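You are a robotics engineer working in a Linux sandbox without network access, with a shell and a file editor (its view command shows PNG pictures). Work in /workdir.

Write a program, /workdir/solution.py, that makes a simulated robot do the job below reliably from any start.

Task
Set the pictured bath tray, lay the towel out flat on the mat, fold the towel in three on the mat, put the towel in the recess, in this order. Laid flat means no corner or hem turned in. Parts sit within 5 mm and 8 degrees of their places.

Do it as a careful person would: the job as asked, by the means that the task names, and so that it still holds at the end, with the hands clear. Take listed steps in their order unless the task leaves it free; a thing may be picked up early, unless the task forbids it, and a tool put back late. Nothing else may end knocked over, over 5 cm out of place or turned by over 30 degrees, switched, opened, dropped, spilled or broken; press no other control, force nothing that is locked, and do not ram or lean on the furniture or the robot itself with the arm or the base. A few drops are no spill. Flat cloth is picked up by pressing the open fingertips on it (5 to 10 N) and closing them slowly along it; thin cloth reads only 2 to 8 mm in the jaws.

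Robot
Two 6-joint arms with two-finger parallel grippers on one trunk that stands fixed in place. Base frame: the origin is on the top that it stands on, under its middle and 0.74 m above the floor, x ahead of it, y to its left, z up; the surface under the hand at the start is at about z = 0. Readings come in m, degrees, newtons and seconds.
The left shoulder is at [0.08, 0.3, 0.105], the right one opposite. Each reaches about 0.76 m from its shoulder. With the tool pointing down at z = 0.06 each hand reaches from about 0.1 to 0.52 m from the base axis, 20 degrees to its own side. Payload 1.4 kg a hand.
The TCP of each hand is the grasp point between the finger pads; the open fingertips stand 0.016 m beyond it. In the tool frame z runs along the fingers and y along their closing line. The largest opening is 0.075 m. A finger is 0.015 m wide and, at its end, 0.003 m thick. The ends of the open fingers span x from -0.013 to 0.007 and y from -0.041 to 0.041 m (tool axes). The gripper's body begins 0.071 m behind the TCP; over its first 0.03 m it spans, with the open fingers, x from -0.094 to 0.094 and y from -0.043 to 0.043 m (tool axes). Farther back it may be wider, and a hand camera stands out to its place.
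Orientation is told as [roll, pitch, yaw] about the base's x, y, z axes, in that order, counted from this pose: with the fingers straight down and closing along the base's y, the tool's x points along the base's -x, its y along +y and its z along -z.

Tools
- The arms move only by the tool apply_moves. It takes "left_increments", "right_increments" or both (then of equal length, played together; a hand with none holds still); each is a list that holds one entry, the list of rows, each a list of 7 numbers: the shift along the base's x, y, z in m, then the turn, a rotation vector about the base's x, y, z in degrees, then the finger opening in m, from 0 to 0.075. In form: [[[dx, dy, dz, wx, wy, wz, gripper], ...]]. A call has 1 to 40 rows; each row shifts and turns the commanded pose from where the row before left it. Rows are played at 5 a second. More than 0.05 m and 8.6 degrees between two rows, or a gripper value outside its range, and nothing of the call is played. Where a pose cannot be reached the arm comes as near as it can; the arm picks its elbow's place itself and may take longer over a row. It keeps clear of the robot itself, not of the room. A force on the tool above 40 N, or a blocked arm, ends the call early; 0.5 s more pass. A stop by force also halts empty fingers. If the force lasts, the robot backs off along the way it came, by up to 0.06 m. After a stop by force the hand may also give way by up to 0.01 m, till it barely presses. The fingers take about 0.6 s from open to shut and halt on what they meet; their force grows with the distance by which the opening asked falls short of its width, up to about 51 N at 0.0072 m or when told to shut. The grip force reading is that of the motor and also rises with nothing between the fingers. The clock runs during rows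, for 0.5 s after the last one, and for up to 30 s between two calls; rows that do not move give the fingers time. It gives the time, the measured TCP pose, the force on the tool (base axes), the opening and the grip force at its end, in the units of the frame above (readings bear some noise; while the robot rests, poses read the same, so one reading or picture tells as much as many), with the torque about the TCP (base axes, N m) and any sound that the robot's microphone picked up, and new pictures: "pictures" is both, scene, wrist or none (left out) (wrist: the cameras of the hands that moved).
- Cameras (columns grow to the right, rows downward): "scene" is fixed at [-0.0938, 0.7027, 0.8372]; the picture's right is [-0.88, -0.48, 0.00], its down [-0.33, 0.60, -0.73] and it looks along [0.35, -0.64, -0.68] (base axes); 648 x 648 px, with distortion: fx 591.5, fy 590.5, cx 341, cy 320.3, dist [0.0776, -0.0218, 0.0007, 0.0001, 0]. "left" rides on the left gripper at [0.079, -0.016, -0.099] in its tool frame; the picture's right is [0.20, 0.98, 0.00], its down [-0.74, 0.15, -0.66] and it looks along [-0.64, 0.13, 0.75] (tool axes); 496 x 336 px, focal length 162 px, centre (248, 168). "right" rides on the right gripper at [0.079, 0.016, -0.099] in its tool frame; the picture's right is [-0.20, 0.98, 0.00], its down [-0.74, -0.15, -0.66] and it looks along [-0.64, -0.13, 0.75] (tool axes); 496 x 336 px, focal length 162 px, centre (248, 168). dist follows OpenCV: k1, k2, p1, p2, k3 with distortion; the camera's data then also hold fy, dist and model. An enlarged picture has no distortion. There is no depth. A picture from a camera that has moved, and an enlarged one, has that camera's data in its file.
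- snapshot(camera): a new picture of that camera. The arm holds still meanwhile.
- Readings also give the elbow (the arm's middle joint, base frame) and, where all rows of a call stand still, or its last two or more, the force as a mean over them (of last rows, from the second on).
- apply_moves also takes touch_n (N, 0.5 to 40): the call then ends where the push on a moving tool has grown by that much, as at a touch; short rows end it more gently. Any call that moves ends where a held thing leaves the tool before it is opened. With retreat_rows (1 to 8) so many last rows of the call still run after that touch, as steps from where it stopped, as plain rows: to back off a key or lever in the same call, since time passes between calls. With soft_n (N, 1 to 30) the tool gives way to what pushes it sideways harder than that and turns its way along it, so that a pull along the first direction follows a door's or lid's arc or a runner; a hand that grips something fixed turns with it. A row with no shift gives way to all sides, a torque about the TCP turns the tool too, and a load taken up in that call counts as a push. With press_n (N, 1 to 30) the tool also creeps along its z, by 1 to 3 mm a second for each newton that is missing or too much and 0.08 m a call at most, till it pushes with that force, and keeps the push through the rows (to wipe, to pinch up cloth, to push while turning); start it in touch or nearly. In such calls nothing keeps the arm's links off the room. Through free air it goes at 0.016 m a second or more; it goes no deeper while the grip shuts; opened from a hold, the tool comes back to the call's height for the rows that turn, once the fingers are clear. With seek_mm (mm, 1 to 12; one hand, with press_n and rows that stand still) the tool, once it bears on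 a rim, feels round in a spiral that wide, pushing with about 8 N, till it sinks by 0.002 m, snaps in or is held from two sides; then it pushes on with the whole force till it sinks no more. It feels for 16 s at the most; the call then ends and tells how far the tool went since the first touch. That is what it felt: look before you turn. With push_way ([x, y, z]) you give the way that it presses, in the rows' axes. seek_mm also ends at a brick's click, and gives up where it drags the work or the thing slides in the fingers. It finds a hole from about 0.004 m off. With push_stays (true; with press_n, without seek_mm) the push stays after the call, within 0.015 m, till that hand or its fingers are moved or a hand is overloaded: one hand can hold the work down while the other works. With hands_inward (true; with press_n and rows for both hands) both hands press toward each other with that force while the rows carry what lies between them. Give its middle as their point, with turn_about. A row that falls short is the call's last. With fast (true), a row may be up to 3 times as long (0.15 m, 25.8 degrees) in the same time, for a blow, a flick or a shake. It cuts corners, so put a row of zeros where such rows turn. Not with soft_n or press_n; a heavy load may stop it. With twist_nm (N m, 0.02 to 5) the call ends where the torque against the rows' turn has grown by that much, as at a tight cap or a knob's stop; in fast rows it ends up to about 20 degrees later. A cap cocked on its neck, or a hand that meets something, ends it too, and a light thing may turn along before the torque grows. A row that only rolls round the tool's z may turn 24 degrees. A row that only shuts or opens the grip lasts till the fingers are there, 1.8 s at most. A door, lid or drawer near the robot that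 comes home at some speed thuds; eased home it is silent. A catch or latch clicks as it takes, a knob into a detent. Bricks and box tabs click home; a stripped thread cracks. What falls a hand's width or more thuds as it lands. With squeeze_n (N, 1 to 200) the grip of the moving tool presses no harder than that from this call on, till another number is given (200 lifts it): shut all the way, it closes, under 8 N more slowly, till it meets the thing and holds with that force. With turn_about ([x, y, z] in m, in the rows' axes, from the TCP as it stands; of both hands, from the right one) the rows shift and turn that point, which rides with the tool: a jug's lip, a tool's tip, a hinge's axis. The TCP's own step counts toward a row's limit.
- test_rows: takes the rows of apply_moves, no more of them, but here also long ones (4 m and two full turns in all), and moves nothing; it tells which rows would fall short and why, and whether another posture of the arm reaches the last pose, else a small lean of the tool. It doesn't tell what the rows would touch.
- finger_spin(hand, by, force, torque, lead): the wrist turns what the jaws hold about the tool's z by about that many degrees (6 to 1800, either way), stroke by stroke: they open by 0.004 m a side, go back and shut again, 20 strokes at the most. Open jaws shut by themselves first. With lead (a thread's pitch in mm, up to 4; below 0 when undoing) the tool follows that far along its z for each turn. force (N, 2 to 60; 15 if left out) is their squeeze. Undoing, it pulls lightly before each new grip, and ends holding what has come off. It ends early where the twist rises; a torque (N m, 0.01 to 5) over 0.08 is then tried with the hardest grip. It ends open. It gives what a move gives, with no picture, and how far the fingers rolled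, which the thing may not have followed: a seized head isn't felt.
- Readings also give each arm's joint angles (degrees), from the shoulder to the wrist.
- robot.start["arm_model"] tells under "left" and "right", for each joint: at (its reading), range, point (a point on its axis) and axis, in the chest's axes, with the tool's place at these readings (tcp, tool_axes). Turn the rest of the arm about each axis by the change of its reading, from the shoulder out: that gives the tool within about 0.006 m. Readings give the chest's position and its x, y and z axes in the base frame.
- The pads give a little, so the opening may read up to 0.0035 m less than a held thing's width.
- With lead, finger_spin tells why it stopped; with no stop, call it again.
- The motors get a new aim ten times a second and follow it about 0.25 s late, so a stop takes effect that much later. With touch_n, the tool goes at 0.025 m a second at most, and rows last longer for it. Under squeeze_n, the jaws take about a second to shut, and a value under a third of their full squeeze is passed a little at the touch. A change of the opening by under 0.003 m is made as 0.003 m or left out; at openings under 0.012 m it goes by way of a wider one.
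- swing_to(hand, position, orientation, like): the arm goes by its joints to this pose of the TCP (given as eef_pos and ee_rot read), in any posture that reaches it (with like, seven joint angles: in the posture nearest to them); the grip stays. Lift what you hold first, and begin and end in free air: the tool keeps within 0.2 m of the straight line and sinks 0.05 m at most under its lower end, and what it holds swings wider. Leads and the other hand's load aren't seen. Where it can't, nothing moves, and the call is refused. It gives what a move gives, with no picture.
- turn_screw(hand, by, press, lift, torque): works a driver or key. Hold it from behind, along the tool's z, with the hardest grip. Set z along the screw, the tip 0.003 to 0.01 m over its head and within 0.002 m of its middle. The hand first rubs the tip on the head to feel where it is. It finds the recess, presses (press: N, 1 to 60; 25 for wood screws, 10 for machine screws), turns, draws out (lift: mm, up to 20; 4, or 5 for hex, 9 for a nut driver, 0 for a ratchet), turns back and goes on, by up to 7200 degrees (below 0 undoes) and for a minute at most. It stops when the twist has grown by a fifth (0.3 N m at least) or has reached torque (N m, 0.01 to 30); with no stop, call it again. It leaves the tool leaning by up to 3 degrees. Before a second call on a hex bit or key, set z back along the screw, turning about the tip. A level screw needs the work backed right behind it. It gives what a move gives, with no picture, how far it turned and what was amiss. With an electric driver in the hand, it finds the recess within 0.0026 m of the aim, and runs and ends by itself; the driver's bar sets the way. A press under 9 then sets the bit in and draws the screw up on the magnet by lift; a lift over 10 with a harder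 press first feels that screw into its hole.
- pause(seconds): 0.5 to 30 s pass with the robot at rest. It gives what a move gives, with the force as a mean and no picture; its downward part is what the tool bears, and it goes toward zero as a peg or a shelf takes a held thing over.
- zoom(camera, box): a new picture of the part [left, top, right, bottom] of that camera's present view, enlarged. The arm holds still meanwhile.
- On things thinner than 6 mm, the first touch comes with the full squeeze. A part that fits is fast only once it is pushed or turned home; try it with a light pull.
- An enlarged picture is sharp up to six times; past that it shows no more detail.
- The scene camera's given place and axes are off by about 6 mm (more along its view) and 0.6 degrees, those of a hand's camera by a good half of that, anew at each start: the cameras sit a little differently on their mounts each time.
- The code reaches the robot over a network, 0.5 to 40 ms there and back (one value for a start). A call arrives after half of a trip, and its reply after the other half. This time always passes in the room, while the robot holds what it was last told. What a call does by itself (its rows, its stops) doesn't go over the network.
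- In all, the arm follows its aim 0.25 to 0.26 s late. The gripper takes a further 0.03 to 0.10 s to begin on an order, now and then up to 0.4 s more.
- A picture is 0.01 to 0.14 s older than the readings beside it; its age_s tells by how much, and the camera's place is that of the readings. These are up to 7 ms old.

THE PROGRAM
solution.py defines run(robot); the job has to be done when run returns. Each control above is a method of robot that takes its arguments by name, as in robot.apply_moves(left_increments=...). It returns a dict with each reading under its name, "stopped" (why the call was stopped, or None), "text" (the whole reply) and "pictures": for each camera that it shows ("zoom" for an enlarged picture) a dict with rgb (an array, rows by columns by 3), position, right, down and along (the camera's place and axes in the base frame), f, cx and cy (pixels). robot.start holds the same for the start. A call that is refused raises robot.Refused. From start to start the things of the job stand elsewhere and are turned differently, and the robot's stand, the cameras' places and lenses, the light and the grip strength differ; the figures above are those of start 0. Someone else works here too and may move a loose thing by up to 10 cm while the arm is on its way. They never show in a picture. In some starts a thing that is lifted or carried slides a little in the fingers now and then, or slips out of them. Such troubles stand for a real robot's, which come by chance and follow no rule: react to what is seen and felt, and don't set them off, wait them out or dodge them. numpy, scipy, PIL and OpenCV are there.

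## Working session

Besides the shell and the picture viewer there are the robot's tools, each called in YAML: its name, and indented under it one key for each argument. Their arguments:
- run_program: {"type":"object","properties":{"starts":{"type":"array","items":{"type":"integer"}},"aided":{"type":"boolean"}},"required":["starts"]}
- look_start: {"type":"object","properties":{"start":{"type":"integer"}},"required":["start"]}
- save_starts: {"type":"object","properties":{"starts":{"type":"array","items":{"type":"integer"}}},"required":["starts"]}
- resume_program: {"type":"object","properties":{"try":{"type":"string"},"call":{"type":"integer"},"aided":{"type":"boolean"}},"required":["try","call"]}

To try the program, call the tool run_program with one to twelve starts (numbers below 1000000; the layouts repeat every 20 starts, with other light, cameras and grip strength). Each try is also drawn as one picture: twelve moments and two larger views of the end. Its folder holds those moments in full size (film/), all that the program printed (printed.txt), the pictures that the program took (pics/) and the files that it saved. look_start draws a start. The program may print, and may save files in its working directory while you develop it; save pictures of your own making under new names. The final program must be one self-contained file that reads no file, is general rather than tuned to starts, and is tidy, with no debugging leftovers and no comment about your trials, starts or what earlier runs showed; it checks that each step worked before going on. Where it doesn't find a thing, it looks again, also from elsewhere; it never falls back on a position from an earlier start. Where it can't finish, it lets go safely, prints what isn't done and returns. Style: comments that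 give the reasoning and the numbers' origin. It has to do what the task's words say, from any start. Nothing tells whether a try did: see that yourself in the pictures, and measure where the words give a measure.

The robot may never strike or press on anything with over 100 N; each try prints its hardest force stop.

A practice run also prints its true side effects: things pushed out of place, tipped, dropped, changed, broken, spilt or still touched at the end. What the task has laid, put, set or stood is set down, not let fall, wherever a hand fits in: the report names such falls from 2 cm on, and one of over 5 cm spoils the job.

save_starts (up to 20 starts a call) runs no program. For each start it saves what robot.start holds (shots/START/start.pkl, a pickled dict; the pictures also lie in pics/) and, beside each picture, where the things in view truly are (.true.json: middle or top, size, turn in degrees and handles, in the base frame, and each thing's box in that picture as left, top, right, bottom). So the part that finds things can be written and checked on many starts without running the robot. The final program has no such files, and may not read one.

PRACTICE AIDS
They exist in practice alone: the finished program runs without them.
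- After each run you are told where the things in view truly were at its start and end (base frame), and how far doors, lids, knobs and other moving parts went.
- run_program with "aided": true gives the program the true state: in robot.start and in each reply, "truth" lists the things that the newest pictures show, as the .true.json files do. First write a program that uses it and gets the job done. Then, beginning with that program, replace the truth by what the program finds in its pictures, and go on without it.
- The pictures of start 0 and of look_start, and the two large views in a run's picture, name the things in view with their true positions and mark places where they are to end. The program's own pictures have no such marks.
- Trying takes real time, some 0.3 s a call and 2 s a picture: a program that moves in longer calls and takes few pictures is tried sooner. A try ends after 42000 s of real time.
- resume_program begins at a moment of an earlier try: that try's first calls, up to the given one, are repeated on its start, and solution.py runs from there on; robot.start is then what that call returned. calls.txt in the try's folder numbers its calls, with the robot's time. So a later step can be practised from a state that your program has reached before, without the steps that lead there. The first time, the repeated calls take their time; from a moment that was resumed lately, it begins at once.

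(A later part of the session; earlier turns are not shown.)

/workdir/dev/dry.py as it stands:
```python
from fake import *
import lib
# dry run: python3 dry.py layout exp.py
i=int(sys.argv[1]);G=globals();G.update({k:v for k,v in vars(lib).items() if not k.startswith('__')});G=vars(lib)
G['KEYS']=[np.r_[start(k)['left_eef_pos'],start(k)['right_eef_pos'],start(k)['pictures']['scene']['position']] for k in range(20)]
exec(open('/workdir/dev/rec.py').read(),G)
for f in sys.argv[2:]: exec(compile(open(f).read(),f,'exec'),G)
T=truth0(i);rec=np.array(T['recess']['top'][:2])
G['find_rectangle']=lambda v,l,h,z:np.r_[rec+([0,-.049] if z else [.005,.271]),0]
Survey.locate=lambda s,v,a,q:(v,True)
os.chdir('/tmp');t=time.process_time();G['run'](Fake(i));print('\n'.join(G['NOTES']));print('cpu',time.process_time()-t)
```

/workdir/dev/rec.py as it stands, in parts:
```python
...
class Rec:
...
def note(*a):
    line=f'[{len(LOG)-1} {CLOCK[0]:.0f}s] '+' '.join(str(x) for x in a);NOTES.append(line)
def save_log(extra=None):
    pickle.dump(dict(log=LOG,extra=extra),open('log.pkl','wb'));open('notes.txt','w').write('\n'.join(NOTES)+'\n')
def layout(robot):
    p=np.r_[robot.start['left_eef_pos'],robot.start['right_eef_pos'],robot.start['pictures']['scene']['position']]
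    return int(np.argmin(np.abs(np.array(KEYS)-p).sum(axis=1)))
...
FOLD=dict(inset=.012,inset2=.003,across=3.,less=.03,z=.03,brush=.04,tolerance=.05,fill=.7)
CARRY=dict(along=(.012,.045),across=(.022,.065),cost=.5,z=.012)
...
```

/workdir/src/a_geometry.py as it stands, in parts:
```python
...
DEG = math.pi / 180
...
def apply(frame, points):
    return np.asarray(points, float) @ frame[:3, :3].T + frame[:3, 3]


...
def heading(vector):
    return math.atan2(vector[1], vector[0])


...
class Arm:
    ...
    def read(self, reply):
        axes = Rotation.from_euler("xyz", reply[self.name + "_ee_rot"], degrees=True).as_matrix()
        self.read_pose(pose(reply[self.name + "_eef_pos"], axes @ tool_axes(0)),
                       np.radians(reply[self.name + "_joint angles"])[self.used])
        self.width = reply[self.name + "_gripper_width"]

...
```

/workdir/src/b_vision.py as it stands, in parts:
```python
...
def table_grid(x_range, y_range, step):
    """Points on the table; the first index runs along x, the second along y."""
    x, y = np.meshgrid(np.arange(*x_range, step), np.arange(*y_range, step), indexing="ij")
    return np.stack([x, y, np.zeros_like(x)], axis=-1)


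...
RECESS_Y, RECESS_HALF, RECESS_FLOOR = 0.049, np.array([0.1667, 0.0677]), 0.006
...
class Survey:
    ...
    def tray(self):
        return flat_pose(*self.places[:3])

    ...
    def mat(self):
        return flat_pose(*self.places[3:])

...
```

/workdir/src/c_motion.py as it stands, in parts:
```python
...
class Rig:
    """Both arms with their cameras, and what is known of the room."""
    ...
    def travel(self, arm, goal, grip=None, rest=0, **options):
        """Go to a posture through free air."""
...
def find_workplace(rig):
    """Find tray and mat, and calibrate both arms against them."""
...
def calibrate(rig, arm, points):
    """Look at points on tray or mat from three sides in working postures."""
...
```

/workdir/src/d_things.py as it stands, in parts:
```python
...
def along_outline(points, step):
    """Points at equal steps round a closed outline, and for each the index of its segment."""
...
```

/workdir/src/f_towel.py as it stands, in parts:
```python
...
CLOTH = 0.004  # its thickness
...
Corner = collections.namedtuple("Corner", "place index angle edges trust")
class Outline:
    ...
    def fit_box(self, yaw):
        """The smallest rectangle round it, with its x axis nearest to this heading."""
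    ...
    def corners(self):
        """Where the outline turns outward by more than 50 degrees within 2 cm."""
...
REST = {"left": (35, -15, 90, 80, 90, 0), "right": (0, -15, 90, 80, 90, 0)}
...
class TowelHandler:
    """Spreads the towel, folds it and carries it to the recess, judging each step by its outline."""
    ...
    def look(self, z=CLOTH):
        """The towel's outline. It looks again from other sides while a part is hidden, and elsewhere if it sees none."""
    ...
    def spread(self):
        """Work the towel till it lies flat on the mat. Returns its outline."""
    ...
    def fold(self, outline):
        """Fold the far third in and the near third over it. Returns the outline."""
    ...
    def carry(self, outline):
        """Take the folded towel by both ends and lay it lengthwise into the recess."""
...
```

```bash
cd /workdir; sed -n 1,270p src/f_towel.py
```

```text
# ---------------------------------------------------------------- seeing the towel

TOWEL = 0.30  # its side, as measured on the mat
CLOTH = 0.004  # its thickness

# A corner of the outline: its place, its number along the outline, its angle, the ways of
# the two edges that leave it, and how likely it is a corner of the towel itself.
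Corner = collections.namedtuple("Corner", "place index angle edges trust")


class Outline:
    """The towel's outline at height z, from pictures taken from above."""

    CELL, STEP = 0.001, 0.002  # the sizes of the map's cells and of the steps along the outline

    def __init__(self, looks, mat, z):
        """`looks` are pairs of a whole picture and an enlargement of it."""
        self.z, grid = z, table_grid((0.0, 0.8), (-0.4, 0.85), self.CELL) + z * UP
        on_strip = apply(inverse(mat), grid)[..., 0] < -MAT_HALF - 0.005
        blue = np.full(grid.shape[:2], np.nan)
        for views in looks:
            seen = np.full(grid.shape[:2], np.nan)
            for view in views:
                pixels = view.project(grid)
                towel = np.where(on_strip, view.sample(pixels, view.looks(like_lit_towel)),
                                 view.sample(pixels, view.looks(like_towel)))
                seen = np.where(view.shows(pixels), towel, seen)
            blue = np.fmin(blue, seen)  # what stands up spreads in each picture, but to different sides
        mask = cv2.morphologyEx((blue > 0.5).astype(np.uint8), cv2.MORPH_OPEN, np.ones((3, 3)))
        mask = cv2.morphologyEx(mask, cv2.MORPH_CLOSE, np.ones((5, 5)))
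        contours, _ = cv2.findContours(mask, cv2.RETR_EXTERNAL, cv2.CHAIN_APPROX_NONE)
        contour = max(contours, key=cv2.contourArea, default=np.zeros((1, 1, 2), np.int32))
        self.area = cv2.contourArea(contour) * self.CELL ** 2
        self.found = self.area > 0.003
        if self.found:
            columns, rows = contour[:, 0].T
            unseen = cv2.dilate(np.isnan(blue).astype(np.uint8), np.ones((7, 7)))
            self.whole = unseen[rows, columns].sum() < 10
            points = ndimage.gaussian_filter1d(grid[rows, columns] * [1, 1, 0], 1.5, axis=0, mode="wrap")
            anticlockwise = np.cross(points, np.roll(points, -1, axis=0))[:, 2].sum() > 0
            self.points = along_outline(points if anticlockwise else points[::-1], self.STEP)[0]
            moments = cv2.moments(contour)
            self.middle = grid[round(moments["m01"] / moments["m00"]), round(moments["m10"] / moments["m00"])] * [1, 1, 0]
            self.fit_box(heading(mat[:3, 0]))

    def fit_box(self, yaw):
        """The smallest rectangle round it, with its x axis nearest to this heading."""
        turn = wrap(cv2.minAreaRect((1000 * self.points[:, :2]).astype(np.float32))[2] * DEG - yaw, 90 * DEG)
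        local = self.points @ rot((yaw + turn) * UP)
        low, high = local.min(axis=0), local.max(axis=0)
        self.box = flat_pose(0, 0, yaw + turn) @ pose((low + high) / 2)
        self.size = (high - low)[:2]
        self.fill = self.area / self.size.prod()
        corners = apply(self.box, box_corners(*np.outer(self.size / 2, (-1, 1)), (0,)))
        self.blunt = cdist(corners, self.points).min(axis=1).max()  # how far it keeps from the box's corners

    def stretch(self, first, count):
        """So many steps of the outline from a point on; backward if negative."""
        return self.points[(first + np.sign(count) * np.arange(abs(count) + 1)) % len(self.points)]

    def corners(self):
        """Where the outline turns outward by more than 50 degrees within 2 cm."""
        back, ahead = (np.roll(self.points, k, axis=0) - self.points for k in (10, -10))
        angles = (np.arctan2(back[:, 1], back[:, 0]) - np.arctan2(ahead[:, 1], ahead[:, 0])) % (2 * math.pi)
        corners = []
        for k in np.flatnonzero((angles == ndimage.minimum_filter1d(angles, 21, mode="wrap")) & (angles < 130 * DEG)):
            sides = [self.stretch(k, count) for count in (25, -25)]
            edges = [unit(side[17] - side[3]) for side in sides]
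            angle = math.acos(edges[0] @ edges[1])
            # A real corner is square with straight hems where it lies flat, and pointed where it curls.
            square = math.exp(-((angle / DEG - 87) / 16) ** 2 - (max(map(bow, sides)) / 0.005) ** 2)
            crisp = np.interp(angles[k] - angle, (8 * DEG, 25 * DEG), (1, 0.6))
            trust = crisp * max(square, np.interp(angle / DEG, (60, 95, 125), (0.65, 0.45, 0.15)))
            corners.append(Corner(self.points[k], k, angle, edges, trust))
        return corners

    def hem(self, one, other):
        """The shorter stretch of outline between two corners."""
        return self.stretch(one.index, round(wrap(other.index - one.index, len(self.points))))

    def agrees(self, view, spot):
        """Whether a picture shows the towel's edge near this spot about where the outline has it."""
        points = self.points[np.linalg.norm(self.points - spot * [1, 1, 0], axis=1) < 0.07]
        inward = np.cross(UP, np.gradient(self.points, axis=0))[np.linalg.norm(self.points - spot * [1, 1, 0], axis=1) < 0.07]
        inner, outer = (view.project(points + side * 0.008 * inward / self.STEP + CLOTH * UP) for side in (1, -1))
        shown = view.shows(inner) & view.shows(outer)
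        inside, outside = (view.sample(pixels, view.looks(like_towel))[shown] > 0.5 for pixels in (inner, outer))
        return shown.sum() < 15 or (inside.mean() > 0.6 and outside.mean() < 0.85)


def bow(points):
    """How far a line of points strays from the straight line between its ends."""
    return abs(np.cross(unit(points[-1] - points[0]), points - points[0])[:, 2]).max()


# ---------------------------------------------------------------- handling the towel

PINCH = 0.034  # the opening from which the fingers gather a ridge of cloth
RIDGE = 0.006  # what that ridge then reads
# Out of the cameras' way, with the hands above all that stands on the table (degrees).
REST = {"left": (35, -15, 90, 80, 90, 0), "right": (0, -15, 90, 80, 90, 0)}

# A way to pinch: its cost, the spot between the fingertips, the heading of the closing line, the opening.
Pinch = collections.namedtuple("Pinch", "cost spot closing opening")


def corner_pinches(corner, toward, opening):
    """Ways to pinch a corner, the hem toward this place being the one that is to be held.

    Flat cloth buckles best when the fingers close along a hem; a curled point is gripped across."""
    hem, side = sorted(corner.edges, key=lambda edge: -edge @ (toward - corner.place))
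    if corner.angle < 68 * DEG:
        middle = unit(hem + side)
        spot = corner.place + np.clip(0.012 / math.tan(corner.angle / 2), 0.022, 0.036) * opening / PINCH * middle
        return [Pinch(0.0, spot, heading(middle) + 90 * DEG, opening), Pinch(0.9, spot, heading(middle), opening)]
    return [Pinch(cost, corner.place + (opening / 2 + 0.005) * along + 0.014 * other, heading(along), opening)
            for cost, along, other in ((0.0, hem, side), (0.5, side, hem))]


def yaw_of(tool):
    """The yaw of a tool whose closing line is about level."""
    return heading(tool[:3, 1]) - 90 * DEG


class TowelHandler:
    """Spreads the towel, folds it and carries it to the recess, judging each step by its outline."""

    def __init__(self, rig):
        self.rig, self.mat = rig, rig.survey.mat
        self.arms = self.left, self.right = rig.arms
        self.sides = {self.left: 1, self.right: -1}
        self.expected = apply(self.mat, [0, 2 * MAT_HALF, 0])  # where to look first: beside the mat
        self.opening, self.misses = PINCH, 0
        # Of the room that the mat leaves round the towel, 25 mm are used to bring it where both arms reach best.
        self.target = self.mat @ pose(np.clip(apply(inverse(self.mat), [0.36, 0.06, 0]), -0.025, 0.025))

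    def rest(self, arm):
        return np.radians(REST[arm.name])

    def look(self, z=CLOTH):
        """The towel's outline. It looks again from other sides while a part is hidden, and elsewhere if it sees none."""
        rig, arm = self.rig, self.left
        places = [apply(self.mat, place) for place in ([0, 0, 0], [0, 0.45, 0], [0, -0.25, 0], [-0.15, 0.2, 0])]
        if abs(self.right.q - self.rest(self.right)).max() > 3 * DEG:
            rig.travel(self.right, self.rest(self.right))
        looks = []
        for _ in range(7):
            area = self.expected + table_grid((-0.19, 0.2), (-0.19, 0.2), 0.095).reshape(-1, 3)
            view = rig.look_at(arm, area, 0.42, 85 * DEG, [view for view, _ in looks])
            looks.append([each.without([apply(rig.survey.tray, CARD)]) for each in (view, rig.look_closer(arm, view, area))])
            outline = Outline(looks, rig.survey.mat, z)
            if outline.found:
                self.expected = outline.middle
                if outline.whole or len(looks) == 3:
                    note('TOWEL', view.fitted, len(looks), outline.whole, round(outline.area / TOWEL ** 2, 3), 'size', outline.size, 'fill', round(outline.fill, 3), 'blunt', round(outline.blunt, 4), 'at', outline.box[:2, 3], round(heading(outline.box[:3, 0]) / DEG), towel_truth(rig))
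                    return outline
            elif places:
                self.expected, looks = places.pop(0), []
        raise Trouble("the towel was not found")

    # -- planning

    def pinch_poses(self, arm, pinches):
        """(cost, pose, pinch) for the ways in which an arm can do these pinches, the cheapest first.

        Both fingertips must bear on the table, so the hand leans only about its closing line."""
        options = []
        for pinch, side, off in itertools.product(pinches, (-90, 90), (0, -12, 12, -24, 24)):
            for tilt in sorted(range(-44, 45, 4), key=abs):
                tool = tips_at(pinch.spot, tool_axes(pinch.closing + (side + off) * DEG, tilt * DEG))
                low, high = (arm.solve(shifted(tool, z * UP), 4 * DEG) for z in (-0.01, 0.03))
                if low is not None and high is not None and min(arm.own_gap(low), arm.own_gap(high)) > 0.003:
                    if self.rig.gap(arm, high, pinch.opening, beside=self.rest(self.rig.other(arm))) > 0.003:
                        options.append((pinch.cost + abs(off) / 30 + (tilt / 35) ** 2 + strain(arm, low) / 2, tool, pinch))
                    break
        return sorted(options, key=lambda option: option[0])

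    def clearance(self, tools, near=("table",)):
        """The least gap of the arms with their fingertips at these poses {arm: pose}."""
        postures = {arm: leaning(arm, tool) for arm, tool in tools.items()}
        if any(q is None for q in postures.values()):
            return -math.inf
        other = {arm: postures.get(self.rig.other(arm), self.rest(self.rig.other(arm))) for arm in tools}
        return min(self.rig.gap(arm, q, PINCH, beside=other[arm], near=near) for arm, q in postures.items())

    def plan_pair(self, pinches, judge):
        """The cheapest way for both hands to do one of their pinches {arm: pinches} and go on from there.

        judge(tools) gives the cost of going on, and the poses at which the arms must keep clear.
        Returns the cost and {arm: (pose, pinch)}, or infinity and None."""
        options = [self.pinch_poses(arm, pinches[arm])[:12] for arm in self.arms]
        ranked = []
        for pair in itertools.product(*options):
            tools = {arm: option[1] for arm, option in zip(self.arms, pair)}
            cost, later = judge(tools)
            ranked.append((cost + pair[0][0] + pair[1][0], pair, [tools, *later]))
        for cost, pair, stages in sorted(ranked, key=lambda entry: entry[0])[:40]:
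            if all(self.clearance(tools) > -0.001 for tools in stages):
                return cost, {arm: option[1:] for arm, option in zip(self.arms, pair)}
        return math.inf, None

    # -- pinching and letting go

    def closing_shifts(self, plan):
        """How far each of two hands has to give way as it closes, so that its inner finger stays put."""
        if len(plan) == 1:
            return {arm: np.zeros(3) for arm in plan}
        shifts = {}
        for arm, (tool, pinch) in plan.items():
            inward = unit(plan[self.rig.other(arm)][1].spot - pinch.spot)
            shifts[arm] = (pinch.opening - RIDGE) / 2 * (inward @ tool[:3, 1]) * tool[:3, 1]
        return shifts

    def pinch(self, plan, outline):
        """Pinch up the cloth as planned {arm: (pose, pinch)} and lift it a little."""
        rig, shifts = self.rig, self.closing_shifts(plan)
        tools = {arm: tool for arm, (tool, _) in plan.items()}
        note('pinch', {a.name: (tips_of(T)[:2], round(yaw_of(T) / DEG), round(math.acos(-T[2, 2]) / DEG), p.cost, p.opening) for a, (T, p) in plan.items()})
        goals = {arm: leaning(arm, shifted(tools[arm], 0.1 * UP)) if arm in plan else self.rest(arm) for arm in self.arms}
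        if any(q is None for q in goals.values()):
            raise Trouble("the towel is out of reach")
        rig.travel_together(goals)
        rig.set_grip({arm: pinch.opening for arm, (_, pinch) in plan.items()})
        if not all([outline.agrees(rig.look(arm), pinch.spot) for arm, (_, pinch) in plan.items()]):
            raise Trouble("the towel is no longer where it was")
        rig.sweep({arm: [shifted(tool, 0.025 * UP)] for arm, tool in tools.items()})
        low = {arm: shifted(tool, (outline.z + 0.007) * UP) for arm, tool in tools.items()}
        rig.slide(low)
        rig.settle(low, 0.002)
        press = {"press_n": 7, "push_way": [0, 0, -1]}
        rig.move({arm: [] for arm in plan}, rest=6, **press)
        state(rig, 'pressed')
        shares = np.linspace(0.2, 1, 5)
        rig.move({arm: [straight(arm, shifted(arm.hand(), shifts[arm]))(share) for share in shares] for arm in plan},
                 {arm: (1 - shares) * pinch.opening for arm, (_, pinch) in plan.items()}, squeeze_n=200, **press)
        state(rig, 'shut')
        self.check_hold(plan)

    def check_hold(self, arms):
        if min(arm.width for arm in arms) < 0.0015:
            self.misses += 1
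            raise Trouble("the fingers have no hold on the towel")

    def haul(self, keys, step=0.025):
        """Sweep with the cloth in the fingers."""
        self.rig.sweep(keys, step)
        self.check_hold(keys)

    def release(self, plan, spread=True):
        """Open the fingers, giving the cloth back the room that the pinch took, and rise."""
        rig, shares = self.rig, np.linspace(0.25, 1, 4)
        shifts = self.closing_shifts({arm: (arm.hand(), pinch._replace(spot=tips_of(arm.hand()))) for arm, (_, pinch) in plan.items()})
        rig.sweep({arm: [shifted(arm.hand(), -shifts[arm] * spread)] for arm in plan}, 0.006,
                  {arm: RIDGE + shares * (pinch.opening - RIDGE) for arm, (_, pinch) in plan.items()})
        state(rig, 'released')

    def rise(self, arms):
        self.rig.sweep({arm: [shifted(arm.hand(), (z - tips_of(arm.hand())[2]) * UP) for z in (0.06, 0.12)] for arm in arms})

    def free_hands(self):
        """After trouble: put down whatever cloth is still held, open the fingers and raise the hands."""
        rig = self.rig
        holding = [arm for arm in self.arms if arm.grip < RIDGE and arm.width > 0.0015]
        for arm in holding:
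            tips = tips_of(arm.hand())
            over_tray = inside_rectangle(tips, rig.survey.places[:3], TRAY_HALF) > -0.02
            with excused():
                rig.sweep({arm: [tips_at(tips * [1, 1, 0] + (0.04 if over_tray else 0.02) * UP,
```

```bash
cd /workdir; sed -n 270,520p src/f_towel.py; cat dev/lib.py
```

```text
                rig.sweep({arm: [tips_at(tips * [1, 1, 0] + (0.04 if over_tray else 0.02) * UP,
                                         tool_axes(yaw_of(arm.hand())))]}, 0.025)
        for arm in self.arms:
            if tips_of(arm.hand())[2] < 0.11 or arm in holding:
                with excused():
                    rig.set_grip({arm: max(arm.grip, PINCH)}, rest=1)
                    self.rise([arm])

    # -- spreading

    def drag(self, outline, goal, corners):
        """Pull the towel toward a place by one of these corners, low over the table, so that it unrolls."""
        way = unit(goal - outline.middle)
        options = []
        for corner, arm in itertools.product(corners, self.arms):
            lead = unit(corner.place - outline.middle) @ way
            if self.sides[arm] * apply(inverse(self.mat), corner.place)[1] > -0.2:
                for cost, tool, pinch in self.pinch_poses(arm, corner_pinches(corner, outline.middle, self.opening))[:3]:
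                    options.append((cost + 2.5 * (1 - corner.trust) + 3 * (1 - lead) + (arm is self.right), arm, tool, pinch))
        # The last stretch comes from the far side, which leaves the near hem lying along the mat's.
        stops = [goal + [0.1, 0.18 * -np.sign(way[1]), 0], goal]
        for _, arm, tool, pinch in sorted(options, key=lambda option: option[0]):
            keys = [shifted(tool, 0.035 * UP)]
            for stop in stops if norm(goal - pinch.spot) > 0.3 else stops[1:]:
                bearing = arm.bearing(stop)
                keys.append(tips_at(stop + 0.035 * UP, tool_axes(bearing + np.clip(wrap(yaw_of(tool) - bearing), -1.5, 1.5))))
            keys.append(shifted(keys[-1], -0.027 * UP))
            if all(self.clearance({arm: key}) > -0.001 for key in keys):
                plan = {arm: (tool, pinch)}
                self.pinch(plan, outline)
                self.haul({arm: keys[:1]})
                self.haul({arm: keys[1:]})
                self.release(plan)
                self.rise(plan)
                self.expected = goal - 0.17 * way
                return
        raise Trouble("no corner of the towel is in reach")

    def lay_keys(self, tools, side, span, insets):
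        """The poses from the top of the hang to the end of the lay, for a hem that ends up on this side (1: far).

        The hands sink on an arc within the cloth's length, and tow it only at the end, which draws it smooth."""
        turn = wrap(heading(self.target[:3, 1]) - heading(tips_of(tools[self.left]) - tips_of(tools[self.right])))
        keys = {}
        for arm in self.arms:
            yaw = np.clip(wrap(yaw_of(tools[arm]) + turn), *sorted(self.sides[arm] * np.radians([-100, 50])))
            end = side * (TOWEL / 2 - insets[arm])
            start = max(-side * (TOWEL / 2 + 0.025), 0.195 - self.target[0, 3])  # the arms' feet are in the way of more
            profile = [(0.6 * start, 0.35), (start, 0.31)]
            profile += [(start + (end - start) * (share + 0.1 * math.sin(math.pi * share)), 0.3 - 0.285 * share)
                        for share in np.linspace(0.15, 1, 6)]
            keys[arm] = [tips_at(apply(self.target, [x, self.sides[arm] * span / 2, z]), tool_axes(yaw))
                         for x, z in (*profile, (end, 0.007))]
        return keys, turn

    def plan_lay(self, outline, trailing):
        """The best pair of corners by which to hang the towel up and lay it out, or None.

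        `trailing` is the side on which the last lay has left the hem that hung freely."""
        corners, pairs = outline.corners(), []
        for one, other in itertools.permutations(corners, 2):
            across, hem = one.place - other.place, outline.hem(one, other)
            if not 0.13 < norm(across) < TOWEL + 0.025 or across @ self.target[:3, 1] < -0.2 * norm(across):
                continue
            # Neighbouring corners are a hem's length apart along the outline, and no other lies between.
            worth = one.trust * other.trust * np.interp(norm(across), (0.13, 0.29), (0.35, 1))
            worth *= np.interp(len(hem) * outline.STEP, (0.2, 0.285, 0.34, 0.5), (0.5, 1, 1, 0.35))
            for corner in corners:
                if cdist([corner.place], hem[5:-5]).min() == 0:
                    worth *= 1 - 0.7 * corner.trust
            taut = bow(hem) < 0.012 and norm(across) > TOWEL - 0.02
            side = 1 if np.cross(across, outline.middle - one.place)[2] > 0 else -1
            cost = -2 * math.log(worth) - taut - 1.5 * (side == trailing)
            pairs.append((cost, one, other, side, taut))
        best = (math.inf, None)
        for cost, one, other, side, taut in sorted(pairs, key=lambda pair: pair[0])[:8]:
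            def judge(tools):
                keys, turn = self.lay_keys(tools, side, 0.22, dict.fromkeys(self.arms, 0.014))
                twist = sum(abs(wrap(yaw_of(tools[arm]) + turn - yaw_of(keys[arm][0]))) for arm in self.arms)
                return 1.5 * twist, [{arm: keys[arm][k] for arm in self.arms} for k in (0, 1, -1)]

            if cost < best[0]:
                extra, plan = self.plan_pair({self.left: corner_pinches(one, other.place, self.opening),
                                              self.right: corner_pinches(other, one.place, self.opening)}, judge)
                note('  pair', one.place[:2], round(one.angle / DEG), round(one.trust, 2), other.place[:2], round(other.angle / DEG), round(other.trust, 2), side, taut, round(cost, 1), round(extra, 1))
                if cost + 0.6 * extra < best[0]:
                    best = (cost + 0.6 * extra, (plan, one.place, other.place, side, taut))
        return best[1]

    def lay(self, outline, plan, one, other, side, taut):
        """Hang the towel up by two corners, so that its folds fall out, and lay it out on the mat."""
        rig, tools = self.rig, {arm: tool for arm, (tool, _) in plan.items()}
        inward = side * np.cross(UP, unit(one - other))
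        # Closing across the held hem draws more of the cloth in front of the fingers.
        insets = {arm: np.clip((pinch.spot - one) @ inward + (pinch.opening - RIDGE) / 2 * abs(tool[:3, 1] @ inward), 0.01, 0.04)
                  for arm, (tool, pinch) in plan.items()}
        self.pinch(plan, outline)
        self.haul({arm: [shifted(arm.hand(), 0.05 * UP)] for arm in plan})
        span = norm(tips_of(self.left.hand()) - tips_of(self.right.hand()))
        keys, _ = self.lay_keys(tools, side, span, insets)
        middle = sum(tips_of(arm.hand()) + tips_of(keys[arm][0]) for arm in plan) / 4
        halfway = {arm: between(tips_at(tips_of(arm.hand()), tool_axes(yaw_of(tools[arm]))), keys[arm][0], 0.5) for arm in plan}
        way = unit(tips_of(halfway[self.left]) - tips_of(halfway[self.right]))
        self.haul({arm: [tips_at(middle + self.sides[arm] * span / 2 * way, halfway[arm][:3, :3]), keys[arm][0]] for arm in plan}, 0.03)
        state(rig, 'up')
        if not taut:
            rig.move({self.left: []}, rest=20, press_n=2.5, push_way=self.target[:3, 1].tolist())
            state(rig, 'taut')
            self.check_hold(plan)
            span = norm(tips_of(self.left.hand()) - tips_of(self.right.hand())) - 0.004
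            keys, _ = self.lay_keys(tools, side, span, insets)
        note('span', round(span, 3), taut, side)
        peek(rig, 'hang')
        self.haul({arm: keys[arm][1:-1] for arm in plan})
        ends = {arm: arm.hand(leaning(arm, keys[arm][-1])) for arm in plan}
        rig.slide(ends)
        rig.settle(ends, 0.002)
        self.release(plan)
        self.rise(plan)
        self.expected = self.target[:3, 3]

    def is_flat(self, outline):
        """Whether the outline is the full square, wholly on the mat and about square to it."""
        square = outline.size.min() > TOWEL - 0.009 and outline.fill > 0.945 and outline.blunt < 0.014
        on_mat = inside_rectangle(outline.points, self.rig.survey.places[3:], np.full(2, MAT_HALF)).min() > 0
        return square and on_mat and abs(wrap(heading(outline.box[:3, 0]) - heading(self.mat[:3, 0]))) < 12 * DEG

    def spread(self):
        """Work the towel till it lies flat on the mat. Returns its outline."""
        trailing, areas = 0, []
        for rounds_left in range(ROUNDS, -1, -1):
            outline = self.look()
            if self.is_flat(outline):
                return outline
            if rounds_left == 0:
                raise Trouble("the towel could not be laid out flat")
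            # After a miss, every other pinch gathers more cloth.
            self.opening = PINCH if self.misses % 2 == 0 else 0.05
            away = norm(outline.middle - self.target[:3, 3]) > 0.17
            stuck = len(areas) >= 3 and outline.area < 1.03 * max(areas[-3:-1]) and outline.area < 0.85 * TOWEL ** 2
            try:
                lay = None if away or stuck else self.plan_lay(outline, trailing)
                if lay:
                    areas.append(outline.area)
                    self.lay(outline, *lay)
                    trailing = -lay[3]
                else:
                    trailing, areas = 0, []
                    self.drag(outline, apply(self.target, [-0.03, -0.13 if away else 0.42, 0]), outline.corners())
            except Trouble as trouble:
                print(f"Trying again: {trouble}.")
                note('TROUBLE', trouble)
                self.free_hands()

    # -- folding and carrying

    def fold_over(self, outline, side, travel):
        """Turn the far (1) or near (-1) hem over, so that it comes to lie this much farther in."""
        rig, box, way = self.rig, outline.box, -side * outline.box[:3, 0]
        pinches = {}
        for arm in self.arms:
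            corner = apply(box, [side * outline.size[0] / 2, self.sides[arm] * outline.size[1] / 2, 0])
            along = -self.sides[arm] * box[:3, 1]
            pinches[arm] = [Pinch(0.0, corner + (self.opening / 2 + 0.005) * along + FOLD['inset'] * way, heading(along), self.opening),
                            Pinch(FOLD['across'], corner + 0.014 * along + (self.opening / 2 + FOLD['inset2']) * way, heading(way), self.opening)]
        run = travel - FOLD['less']

        def arc(tools):
            return {arm: [tips_at(tips_of(tool) * [1, 1, 0] + share * run * way + z * UP, tool_axes(yaw_of(tool)))
                          for share, z in ((0.12, 0.04), (0.35, 0.07), (0.6, 0.07), (0.85, 0.05), (1, FOLD['z']))] for arm, tool in tools.items()}

        _, plan = self.plan_pair(pinches, lambda tools: (0, [{arm: keys[-1] for arm, keys in arc(tools).items()}]))
        if plan is None:
            raise Trouble("the hem to be folded is out of reach")
        self.pinch(plan, outline)
        keys = arc({arm: tips_at(tips_of(arm.hand()), tool[:3, :3]) for arm, (tool, _) in plan.items()})
        self.haul(keys, 0.02)
        rig.settle({arm: arm.hand(leaning(arm, keys[arm][-1])) for arm in plan}, 0.002)
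        peek(rig, 'folded')
        self.release(plan)
        peek(rig, 'opened')
        if FOLD['brush']:
            rig.sweep({arm: [shifted(arm.hand(), FOLD['brush'] * way)] for arm in plan}, 0.012)
        self.rise(plan)

    def fold(self, outline):
        """Fold the far third in and the near third over it. Returns the outline."""
        for side, width in ((1, 2 * TOWEL / 3), (-1, TOWEL / 3)):
            before = outline.size[0]
            for attempts_left in range(3, -1, -1):
                self.opening = PINCH if self.misses % 2 == 0 else 0.05
                try:
                    self.fold_over(outline, side, 2 * (outline.size[0] - width) - (0.005 if side > 0 else 0.005))
                except Trouble as trouble:
                    print(f"Trying again: {trouble}.")
                    note('TROUBLE', trouble)
                    self.free_hands()
                outline = self.look((2 if side > 0 else 3) * CLOTH)
                untouched = abs(outline.size[0] - before) < 0.012 and outline.fill > 0.93
                if not untouched or attempts_left == 0:
                    break
            if not (abs(outline.size[0] - width) < FOLD['tolerance'] and abs(outline.size[1] - TOWEL) < 0.025 and outline.fill > FOLD['fill']):
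                raise Trouble("a fold did not come out straight")
        return outline

    def carry(self, outline):
        """Take the folded towel by both ends and lay it lengthwise into the recess."""
        rig = self.rig
        box = outline.box if outline.size[1] > outline.size[0] else outline.box @ flat_pose(0, 0, 90 * DEG)
        length = outline.size.max()
        best = (math.inf, None, None)
        for turn in (90 * DEG, -90 * DEG):
            goal = rig.survey.tray @ flat_pose(0, RECESS_Y, turn)
            pinches = {}
            for arm in self.arms:
                end, inward = apply(box, [0, self.sides[arm] * length / 2, 0]), -self.sides[arm] * box[:3, 1]
                pinches[arm] = [Pinch(0.0, end + CARRY['along'][0] * inward, heading(inward), CARRY['along'][1]),
                                Pinch(CARRY['cost'], end + CARRY['across'][0] * inward, heading(box[:3, 0]), CARRY['across'][1])]

            def way(tools, goal=goal):
                stages = [(0, 0.05), *((share, 0.085) for share in np.linspace(0.1, 1, 6)), (1, 0.05), (1, RECESS_FLOOR + CARRY['z'])]
                return [{arm: between(box, goal, share) @ pose(z * UP) @ inverse(box) @ tips_at(tips_of(tool) * [1, 1, 0], tool_axes(yaw_of(tool)))
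                         for arm, tool in tools.items()} for share, z in stages]

            cost, plan = self.plan_pair(pinches, lambda tools: (0, way(tools)[-2:0:-2]))
            if plan:
                ends = way({arm: tool for arm, (tool, _) in plan.items()})[-1]
                cost += sum((1 + arm.hand(leaning(arm, end))[2, 2]) * 8 for arm, end in ends.items())
                note('  carry', turn, round(cost, 1))
                best = min(best, (cost, plan, way), key=lambda entry: entry[0])
        _, plan, way = best
        if plan is None:
            raise Trouble("the folded towel is out of reach")
        self.pinch(plan, outline)
        stages = way({arm: tips_at(tips_of(arm.hand()), tool[:3, :3]) for arm, (tool, _) in plan.items()})
        self.haul({arm: [stages[0][arm]] for arm in plan}, 0.015)
        peek(rig, 'lifted')
        self.haul({arm: [stage[arm] for stage in stages[1:-1]] for arm in plan})
        for arm in plan:
            rig.look(arm)  # the tray's edges correct the arm's model for this posture
        peek(rig, 'over')
        self.haul({arm: [stages[-1][arm]] for arm in plan}, 0.012)
        rig.settle({arm: arm.hand(leaning(arm, stages[-1][arm])) for arm in plan}, 0.002)
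        state(rig, 'in')
        self.release(plan)
        self.rise(plan)
        self.expected = apply(rig.survey.tray, [0, RECESS_Y, 0])
import sys,glob,json,pickle,os,time
import numpy as np,cv2
for _f in sorted(glob.glob('/workdir/src/*.py')): exec(compile(open(_f).read(),_f,'exec'))
np.set_printoptions(precision=3,suppress=True,linewidth=170)
def start(i): return pickle.load(open(f'/workdir/shots/{i}/start.pkl','rb'))
def truth0(i):
    T={}
    for c in ['scene','left','right']:
        for t in json.load(open(f'/workdir/shots/{i}/pics/000_{c}.true.json'))['things']: T[t['name']]=t
    return T
def loadpic(path):
    c=json.load(open(path+'.json'));c['rgb']=cv2.imread(path+'.png')[...,::-1].copy();return c
def dots(view,pts,k=2,col=(255,0,0),im=None):
    if im is None: im=cv2.resize(view.rgb[...,::-1],None,fx=k,fy=k,interpolation=cv2.INTER_CUBIC)
    for u,v in np.clip(pts,-99,9999)*k: cv2.circle(im,(int(u),int(v)),1,col,-1)
    return im
def tile(ims,cols,out='/workdir/v/s.png'):
    h=max(i.shape[0] for i in ims);w=max(i.shape[1] for i in ims);rows=-(-len(ims)//cols);c=np.zeros((rows*h,cols*w,3),np.uint8)
    for k,i in enumerate(ims): c[k//cols*h:k//cols*h+i.shape[0],k%cols*w:k%cols*w+i.shape[1]]=i
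    cv2.imwrite(out,c)
def label(im,t):
    im=np.ascontiguousarray(im);cv2.putText(im,t,(3,13),0,.45,(0,0,0),3);cv2.putText(im,t,(3,13),0,.45,(0,255,255),1);return im
def load(run):
    d=pickle.load(open(f'/workdir/runs/{run}/log.pkl' if not run.endswith('pkl') else run,'rb'))
    return d['log'],d['extra']
def unpack(rep):
    rep=dict(rep);rep['pictures']={c:dict(p,rgb=cv2.imdecode(np.frombuffer(p['rgb'],np.uint8),1)[...,::-1].copy()) for c,p in rep['pictures'].items()};return rep
class Stub:
    def snapshot(s,camera): return s.rep
    def zoom(s,**k): return s.rep
def walk(run):
    """redo the calibration along a log; yields (index, arm, view, is_zoom, truth, rig)"""
    log,_=load(run);st=Stub();st.start=unpack(log[0][2]);rig=Rig(st);truth={};views=[];last={}
    for k,(name,kw,rep,wall) in enumerate(log):
        for t in rep.get('truth') or []: truth[t['name']]=dict(t,seen=k)
        if 'left_ee_rot' in rep:
            for a in rig.arms:a.read(rep)
        if name not in('snapshot','zoom'): continue
        st.rep=rep=unpack(rep)
        if kw['camera']=='scene':
            p=list(rep['pictures'].values())[0];views.append(View(p,camera_pose(p)));yield k,None,views[-1],name=='zoom',truth,rig;continue
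        arm=getattr(rig,kw['camera'])
        if name=='zoom':
            v=rig.view(arm,rep['pictures']['zoom']).at(last[arm].frame);v.fitted=last[arm].fitted;yield k,arm,v,True,truth,rig;continue
        v=last[arm]=rig.look(arm)
        if rig.survey is None:
            views.append(v)
            if arm is rig.right:
                tray=find_rectangle(views,like_wood,TRAY_HALF,TRAY_TOP);mat=find_rectangle(views,like_mat,np.full(2,MAT_HALF),0.0)
                rig.survey=Survey(rig.arms,tray,mat);rig.room=Room(rig.survey)
                for a,w in zip(rig.arms,views[-2:]):
                    w=w.at(a.camera());w.frame,w.fitted=rig.survey.locate(w,a,a.q);last[a]=w;yield k,a,w,False,truth,rig
        else: yield k,arm,v,False,truth,rig
def to_est(rig,truth):
    """transform from the true base frame to the survey's frame (through the tray)"""
    rec=truth['recess'];return rig.survey.tray@inverse(flat_pose(rec['top'][0],rec['top'][1],(rec['yaw']+90)*DEG)@pose([0,-RECESS_Y,0]))
def overlay(v,rig,k=1):
    P=np.vstack([apply(rig.survey.tray,np.vstack([TRAY_RIM,TRAY_HOLLOWS])[:,:3]),apply(rig.survey.mat,MAT_RIM[:,:3])]);P=P[v.depth(P)>.02][::2]
    im=cv2.resize(v.rgb[...,::-1],None,fx=k,fy=k,interpolation=cv2.INTER_CUBIC)
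    for u,w in np.clip(v.project(P),-9,9999)*k:
        if 0<=int(w)<im.shape[0] and 0<=int(u)<im.shape[1]: im[int(w),int(u)]=(0,0,255)
    return im
def ortho(v,xr,yr,step=.002,z=0.0):
    g=table_grid(xr,yr,step)[::-1,::-1]+z*UP;px=v.project(g);im=v.sample(px,v.rgb.astype(np.float32))*((px>0)&(px<v.size)).all(axis=-1)[...,None]
    return np.ascontiguousarray(im[...,::-1].astype(np.uint8)),lambda p:(int((g[0,0,1]-p[1])/step),int((g[0,0,0]-p[0])/step))
def runs(n): return sorted([os.path.basename(p) for p in glob.glob(f'/workdir/runs/{n}_*')],key=lambda s:int(s.split('start')[1]))
def cached():
    D=pickle.load(open('/workdir/dev/views.pkl','rb'))
    for run,L in D.items():
        for d in L:
            v=View.__new__(View);v.__dict__.update(d['view']);v.hidden=v.hidden.astype(np.float32);v.smooth=cv2.GaussianBlur(v.rgb.astype(np.float32),(0,0),.7);d['view']=v
        yield run,L
NAMES={'mouthwash':'mouthwash bottle','lotion':'lotion bottle','bath oil':'bath oil bottle','tub':'cotton bud tub','lid':'tub lid','dish':'soap dish','soap':'soap bar'}
def draw(im,v,th,f,col,k=1):
    if v.depth(th.corners(f)).min()<.02: return
    for h in th.hulls:
        px=np.clip(v.project(apply(f,h))*k-.5,-9999,9999);cv2.polylines(im,[cv2.convexHull(px.round().astype(np.int32))],True,col,1)
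def helds():
    L=pickle.load(open('/workdir/dev/held.pkl','rb'))
    for d in L:
        v=View.__new__(View);v.__dict__.update(d['view']);v.hidden=v.hidden.astype(np.float32);v.smooth=cv2.GaussianBlur(v.rgb.astype(np.float32),(0,0),.7);d['view']=v
    return L
```

```bash
cd /workdir; python3 - <<'E'
import re
s=open('src/f_towel.py').read()
s=s.replace("""            self.whole = unseen[rows, columns].sum() < 10
""","""            self.cut = grid[rows, columns][unseen[rows, columns] > 0] * [1, 1, 0]  # where only the sight of it ends
            self.whole = len(self.cut) < 10
""")
s=s.replace("""            crisp = np.interp(angles[k] - angle, (8 * DEG, 25 * DEG), (1, 0.6))
            trust = crisp * max(square, np.interp(angle / DEG, (60, 95, 125), (0.65, 0.45, 0.15)))
            corners.append(Corner(self.points[k], k, angle, edges, trust))
""","""            trust = max(square, np.interp(angle / DEG, (60, 95, 125), (0.65, 0.45, 0.15)))
            seen = cdist([self.points[k]], self.cut).min(initial=1) > 0.006
            corners.append(Corner(self.points[k], k, angle, edges, trust if seen else 0.1))
""")
open('src/f_towel.py','w').write(s)
E
cat > src/g_main.py <<'E'


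# ---------------------------------------------------------------- the job

def prepare(rig):
    """Find the workplace and calibrate the right arm over the tray."""
    find_workplace(rig)
    calibrate(rig, rig.right, apply(rig.survey.tray, table_grid((-0.15, 0.16), (-0.1, 0.11), 0.1).reshape(-1, 3)))


def run(robot):
    rig = Rig(robot)
    prepare(rig)
E
cat > dev/e7.py <<'E'
def run(robot):
    lay=layout(robot);robot=Rec(robot);note(lay)
    v=lay%3
    FOLD.update([dict(),dict(z=.045,brush=0),dict(across=-1.,z=.018,brush=0)][v])
    CARRY.update([dict(cost=3),dict(cost=-3,across=(.022,.045))][lay//3%2])
    stage='prep'
    try:
        rig=Rig(robot);L,R=rig.arms
        prepare(rig)
        rig.travel(R,np.radians(REST['right']))
        calibrate(rig,L,apply(rig.survey.mat,table_grid((-.18,.19),(-.25,0),.09).reshape(-1,3)))
        th=TowelHandler(rig)
        stage='spread';o=th.spread()
        note('FLAT');stage='fold';o=th.fold(o)
        note('FOLDED');stage='carry';th.carry(o)
        o=th.look(RECESS_FLOOR+3*CLOTH);stage='done'
    except Exception: note(traceback.format_exc());print(traceback.format_exc()[-100:])
    print(stage,round(CLOCK[0]))
    save_log()
E
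cat > dev/fakecloth.py <<'E'
_O=Outline
class Outline(_O):
    n=0
    def __init__(s,looks,mat,z):
        Outline.n+=1;k=min(Outline.n,6)-1;s.z=z
        P=[[[.1,.55],[-.05,.5],[-.08,.33],[.07,.3]],[[.14,.17],[-.1,.19],[-.12,-.06],[.12,-.12]],[[.14,.15],[-.14,.15],[-.14,-.15],[.14,-.15]],
           [[.14,.15],[-.16,.15],[-.16,-.15],[.14,-.15]],[[.04,.15],[-.16,.15],[-.16,-.15],[.04,-.15]],[[.04,.15],[-.06,.15],[-.06,-.15],[.04,-.15]]][k]
        P=apply(mat,np.c_[P,np.zeros(4)]);s.points=along_outline(P,s.STEP)[0];s.area=cv2.contourArea((P[:,:2]).astype(np.float32));s.found=s.whole=True;s.cut=np.zeros((0,3));s.middle=P.mean(0);s.fit_box(heading(mat[:3,0]))
    def agrees(s,v,spot): return True
E
sed -i 's/Survey.locate=lambda s,v,a,q:(v,True)/Survey.locate=lambda s,v,a,q:(v.frame,True)/' dev/dry.py
cd dev; time python3 dry.py 0 /workdir/dev/e7.py /workdir/dev/fakecloth.py 2>&1 | cut -c1-260
```

```text
done 212
[0 0s] 0
[21 41s] TOWEL True 1 True 0.347 size [0.152 0.251] fill 0.815 blunt 0.0647 at [0.369 0.519] -7 | open 0.26 top 0.082 (447,475,4) (431,344,3) (263,344,3) (409,511,7)
[21 41s] pinch {'left': (array([0.418, 0.41 ]), -7, 0, 0.0, 0.034)}
[27 50s] pressed l: tip[418. 410.  11.] F[0, 0, 0] w0.034
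[28 52s] shut l: tip[418. 410.  11.] F[0, 0, 0] w0.004
[31 60s] released l: tip[330. -70.   8.] F[0, 0, 0] w0.034
[35 66s] TOWEL True 1 True 0.729 size [0.244 0.291] fill 0.922 blunt 0.0401 at [0.37 0.12] -5 | open 0.26 top 0.082 (447,475,4) (431,344,3) (263,344,3) (409,511,7)
[35 66s]   pair [0.5   0.254] 91 0.93 [ 0.48  -0.035] 80 0.82 1 True -0.5 0.6
[35 66s] pinch {'left': (array([0.484, 0.234]), -4, 0, 0.0, 0.034), 'right': (array([ 0.46 , -0.016]), 76, 8, 0.5, 0.034)}
[42 75s] pressed l: tip[485. 234.  11.] F[0, 0, 0] w0.034 r: tip[460. -16.  11.] F[0, 0, 0] w0.034
[43 77s] shut l: tip[484. 220.  11.] F[0, 0, 0] w0.004 r: tip[458. -15.  11.] F[0, 0, 0] w0.004
[45 82s] up l: tip[261. 178. 350.] F[0, 0, 0] w0.004 r: tip[257. -53. 350.] F[0, 0, 0] w0.004
[45 82s] span 0.236 True 1
[46 82s] PEEK hang
[49 88s] released l: tip[496. 192.   7.] F[0, 0, 0] w0.034 r: tip[475. -58.   7.] F[0, 0, 0] w0.034
[54 98s] TOWEL True 1 True 0.933 size [0.28 0.3 ] fill 1.0 blunt 0.001 at [0.36  0.085] 0 | open 0.26 top 0.082 (447,475,4) (431,344,3) (263,344,3) (409,511,7)
[54 98s]   pair [0.22  0.234] 90 0.93 [ 0.221 -0.065] 90 0.93 -1 True -2.2 0.1
[54 98s] pinch {'left': (array([0.234, 0.212]), 0, 0, 0.0, 0.034), 'right': (array([ 0.235, -0.043]), 0, 0, 0.0, 0.034)}
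[61 107s] pressed l: tip[234. 212.  11.] F[0, 0, 0] w0.034 r: tip[235. -43.  11.] F[0, 0, 0] w0.034
[62 109s] shut l: tip[234. 198.  11.] F[0, 0, 0] w0.004 r: tip[235. -29.  11.] F[0, 0, 0] w0.004
[64 114s] up l: tip[465. 174. 350.] F[0, 0, 0] w0.004 r: tip[465. -54. 350.] F[0, 0, 0] w0.004
[64 114s] span 0.227 True -1
[65 114s] PEEK hang
[68 120s] released l: tip[224. 187.   7.] F[0, 0, 0] w0.034 r: tip[224. -67.   7.] F[0, 0, 0] w0.034
[73 129s] TOWEL True 1 True 1.0 size [0.3 0.3] fill 1.0 blunt 0.001 at [0.35  0.085] 0 | open 0.26 top 0.082 (447,475,4) (431,344,3) (263,344,3) (409,511,7)
[73 129s] FLAT
[73 129s] pinch {'left': (array([0.488, 0.213]), 0, 0, 0.0, 0.034), 'right': (array([ 0.488, -0.043]), 0, 12, 0.0, 0.034)}
[80 138s] pressed l: tip[488. 213.  11.] F[0, 0, 0] w0.034 r: tip[488. -43.  11.] F[0, 0, 0] w0.034
[81 139s] shut l: tip[488. 199.  11.] F[0, 0, 0] w0.004 r: tip[488. -29.  11.] F[0, 0, 0] w0.004
[83 142s] PEEK folded
[85 144s] released l: tip[323. 213.  30.] F[0, 0, 0] w0.034 r: tip[323. -43.  30.] F[0, 0, 0] w0.034
[86 144s] PEEK opened
[93 154s] TOWEL True 1 True 0.667 size [0.2 0.3] fill 1.0 blunt 0.001 at [0.3   0.085] 0 | open 0.26 top 0.082 (447,475,4) (431,344,3) (263,344,3) (409,511,7)
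[93 154s] pinch {'left': (array([0.212, 0.213]), 0, 0, 0.0, 0.034), 'right': (array([ 0.212, -0.043]), 0, 0, 0.0, 0.034)}
[100 163s] pressed l: tip[212. 213.  15.] F[0, 0, 0] w0.034 r: tip[212. -43.  15.] F[0, 0, 0] w0.034
[101 165s] shut l: tip[212. 199.  15.] F[0, 0, 0] w0.004 r: tip[212. -29.  15.] F[0, 0, 0] w0.004
[103 168s] PEEK folded
[105 169s] released l: tip[377. 213.  30.] F[0, 0, 0] w0.034 r: tip[377. -43.  30.] F[0, 0, 0] w0.034
[106 169s] PEEK opened
[113 179s] TOWEL True 1 True 0.333 size [0.1 0.3] fill 1.0 blunt 0.001 at [0.35  0.085] 0 | open 0.26 top 0.082 (447,475,4) (431,344,3) (263,344,3) (409,511,7)
[113 179s] FOLDED
[113 179s]   carry -1.5707963267948966 1.9
[113 179s] pinch {'left': (array([0.35 , 0.223]), 0, 0, 0.0, 0.045), 'right': (array([ 0.35 , -0.053]), 0, 0, 0.0, 0.045)}
[120 188s] pressed l: tip[350. 223.  19.] F[0, 0, 0] w0.045 r: tip[350. -53.  19.] F[0, 0, 0] w0.045
[121 190s] shut l: tip[350. 203.  19.] F[0, 0, 0] w0.004 r: tip[350. -33.  19.] F[0, 0, 0] w0.004
[123 191s] PEEK lifted
[128 196s] PEEK over
[129 198s] in l: tip[ 473. -186.   18.] F[0, 0, 0] w0.004 r: tip[ 237. -186.   18.] F[0, 0, 0] w0.004
[130 199s] released l: tip[ 490. -184.   25.] F[0, 0, 0] w0.045 r: tip[ 217. -186.   18.] F[0, 0, 0] w0.045
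[135 212s] TOWEL True 1 True 0.333 size [0.1 0.3] fill 1.0 blunt 0.001 at [0.35  0.085] 0 | open 0.26 top 0.082 (447,475,4) (431,344,3) (263,344,3) (409,511,7)
cpu 8.691417868
real	0m9.812s
user	0m9.282s
sys	0m0.348s
```

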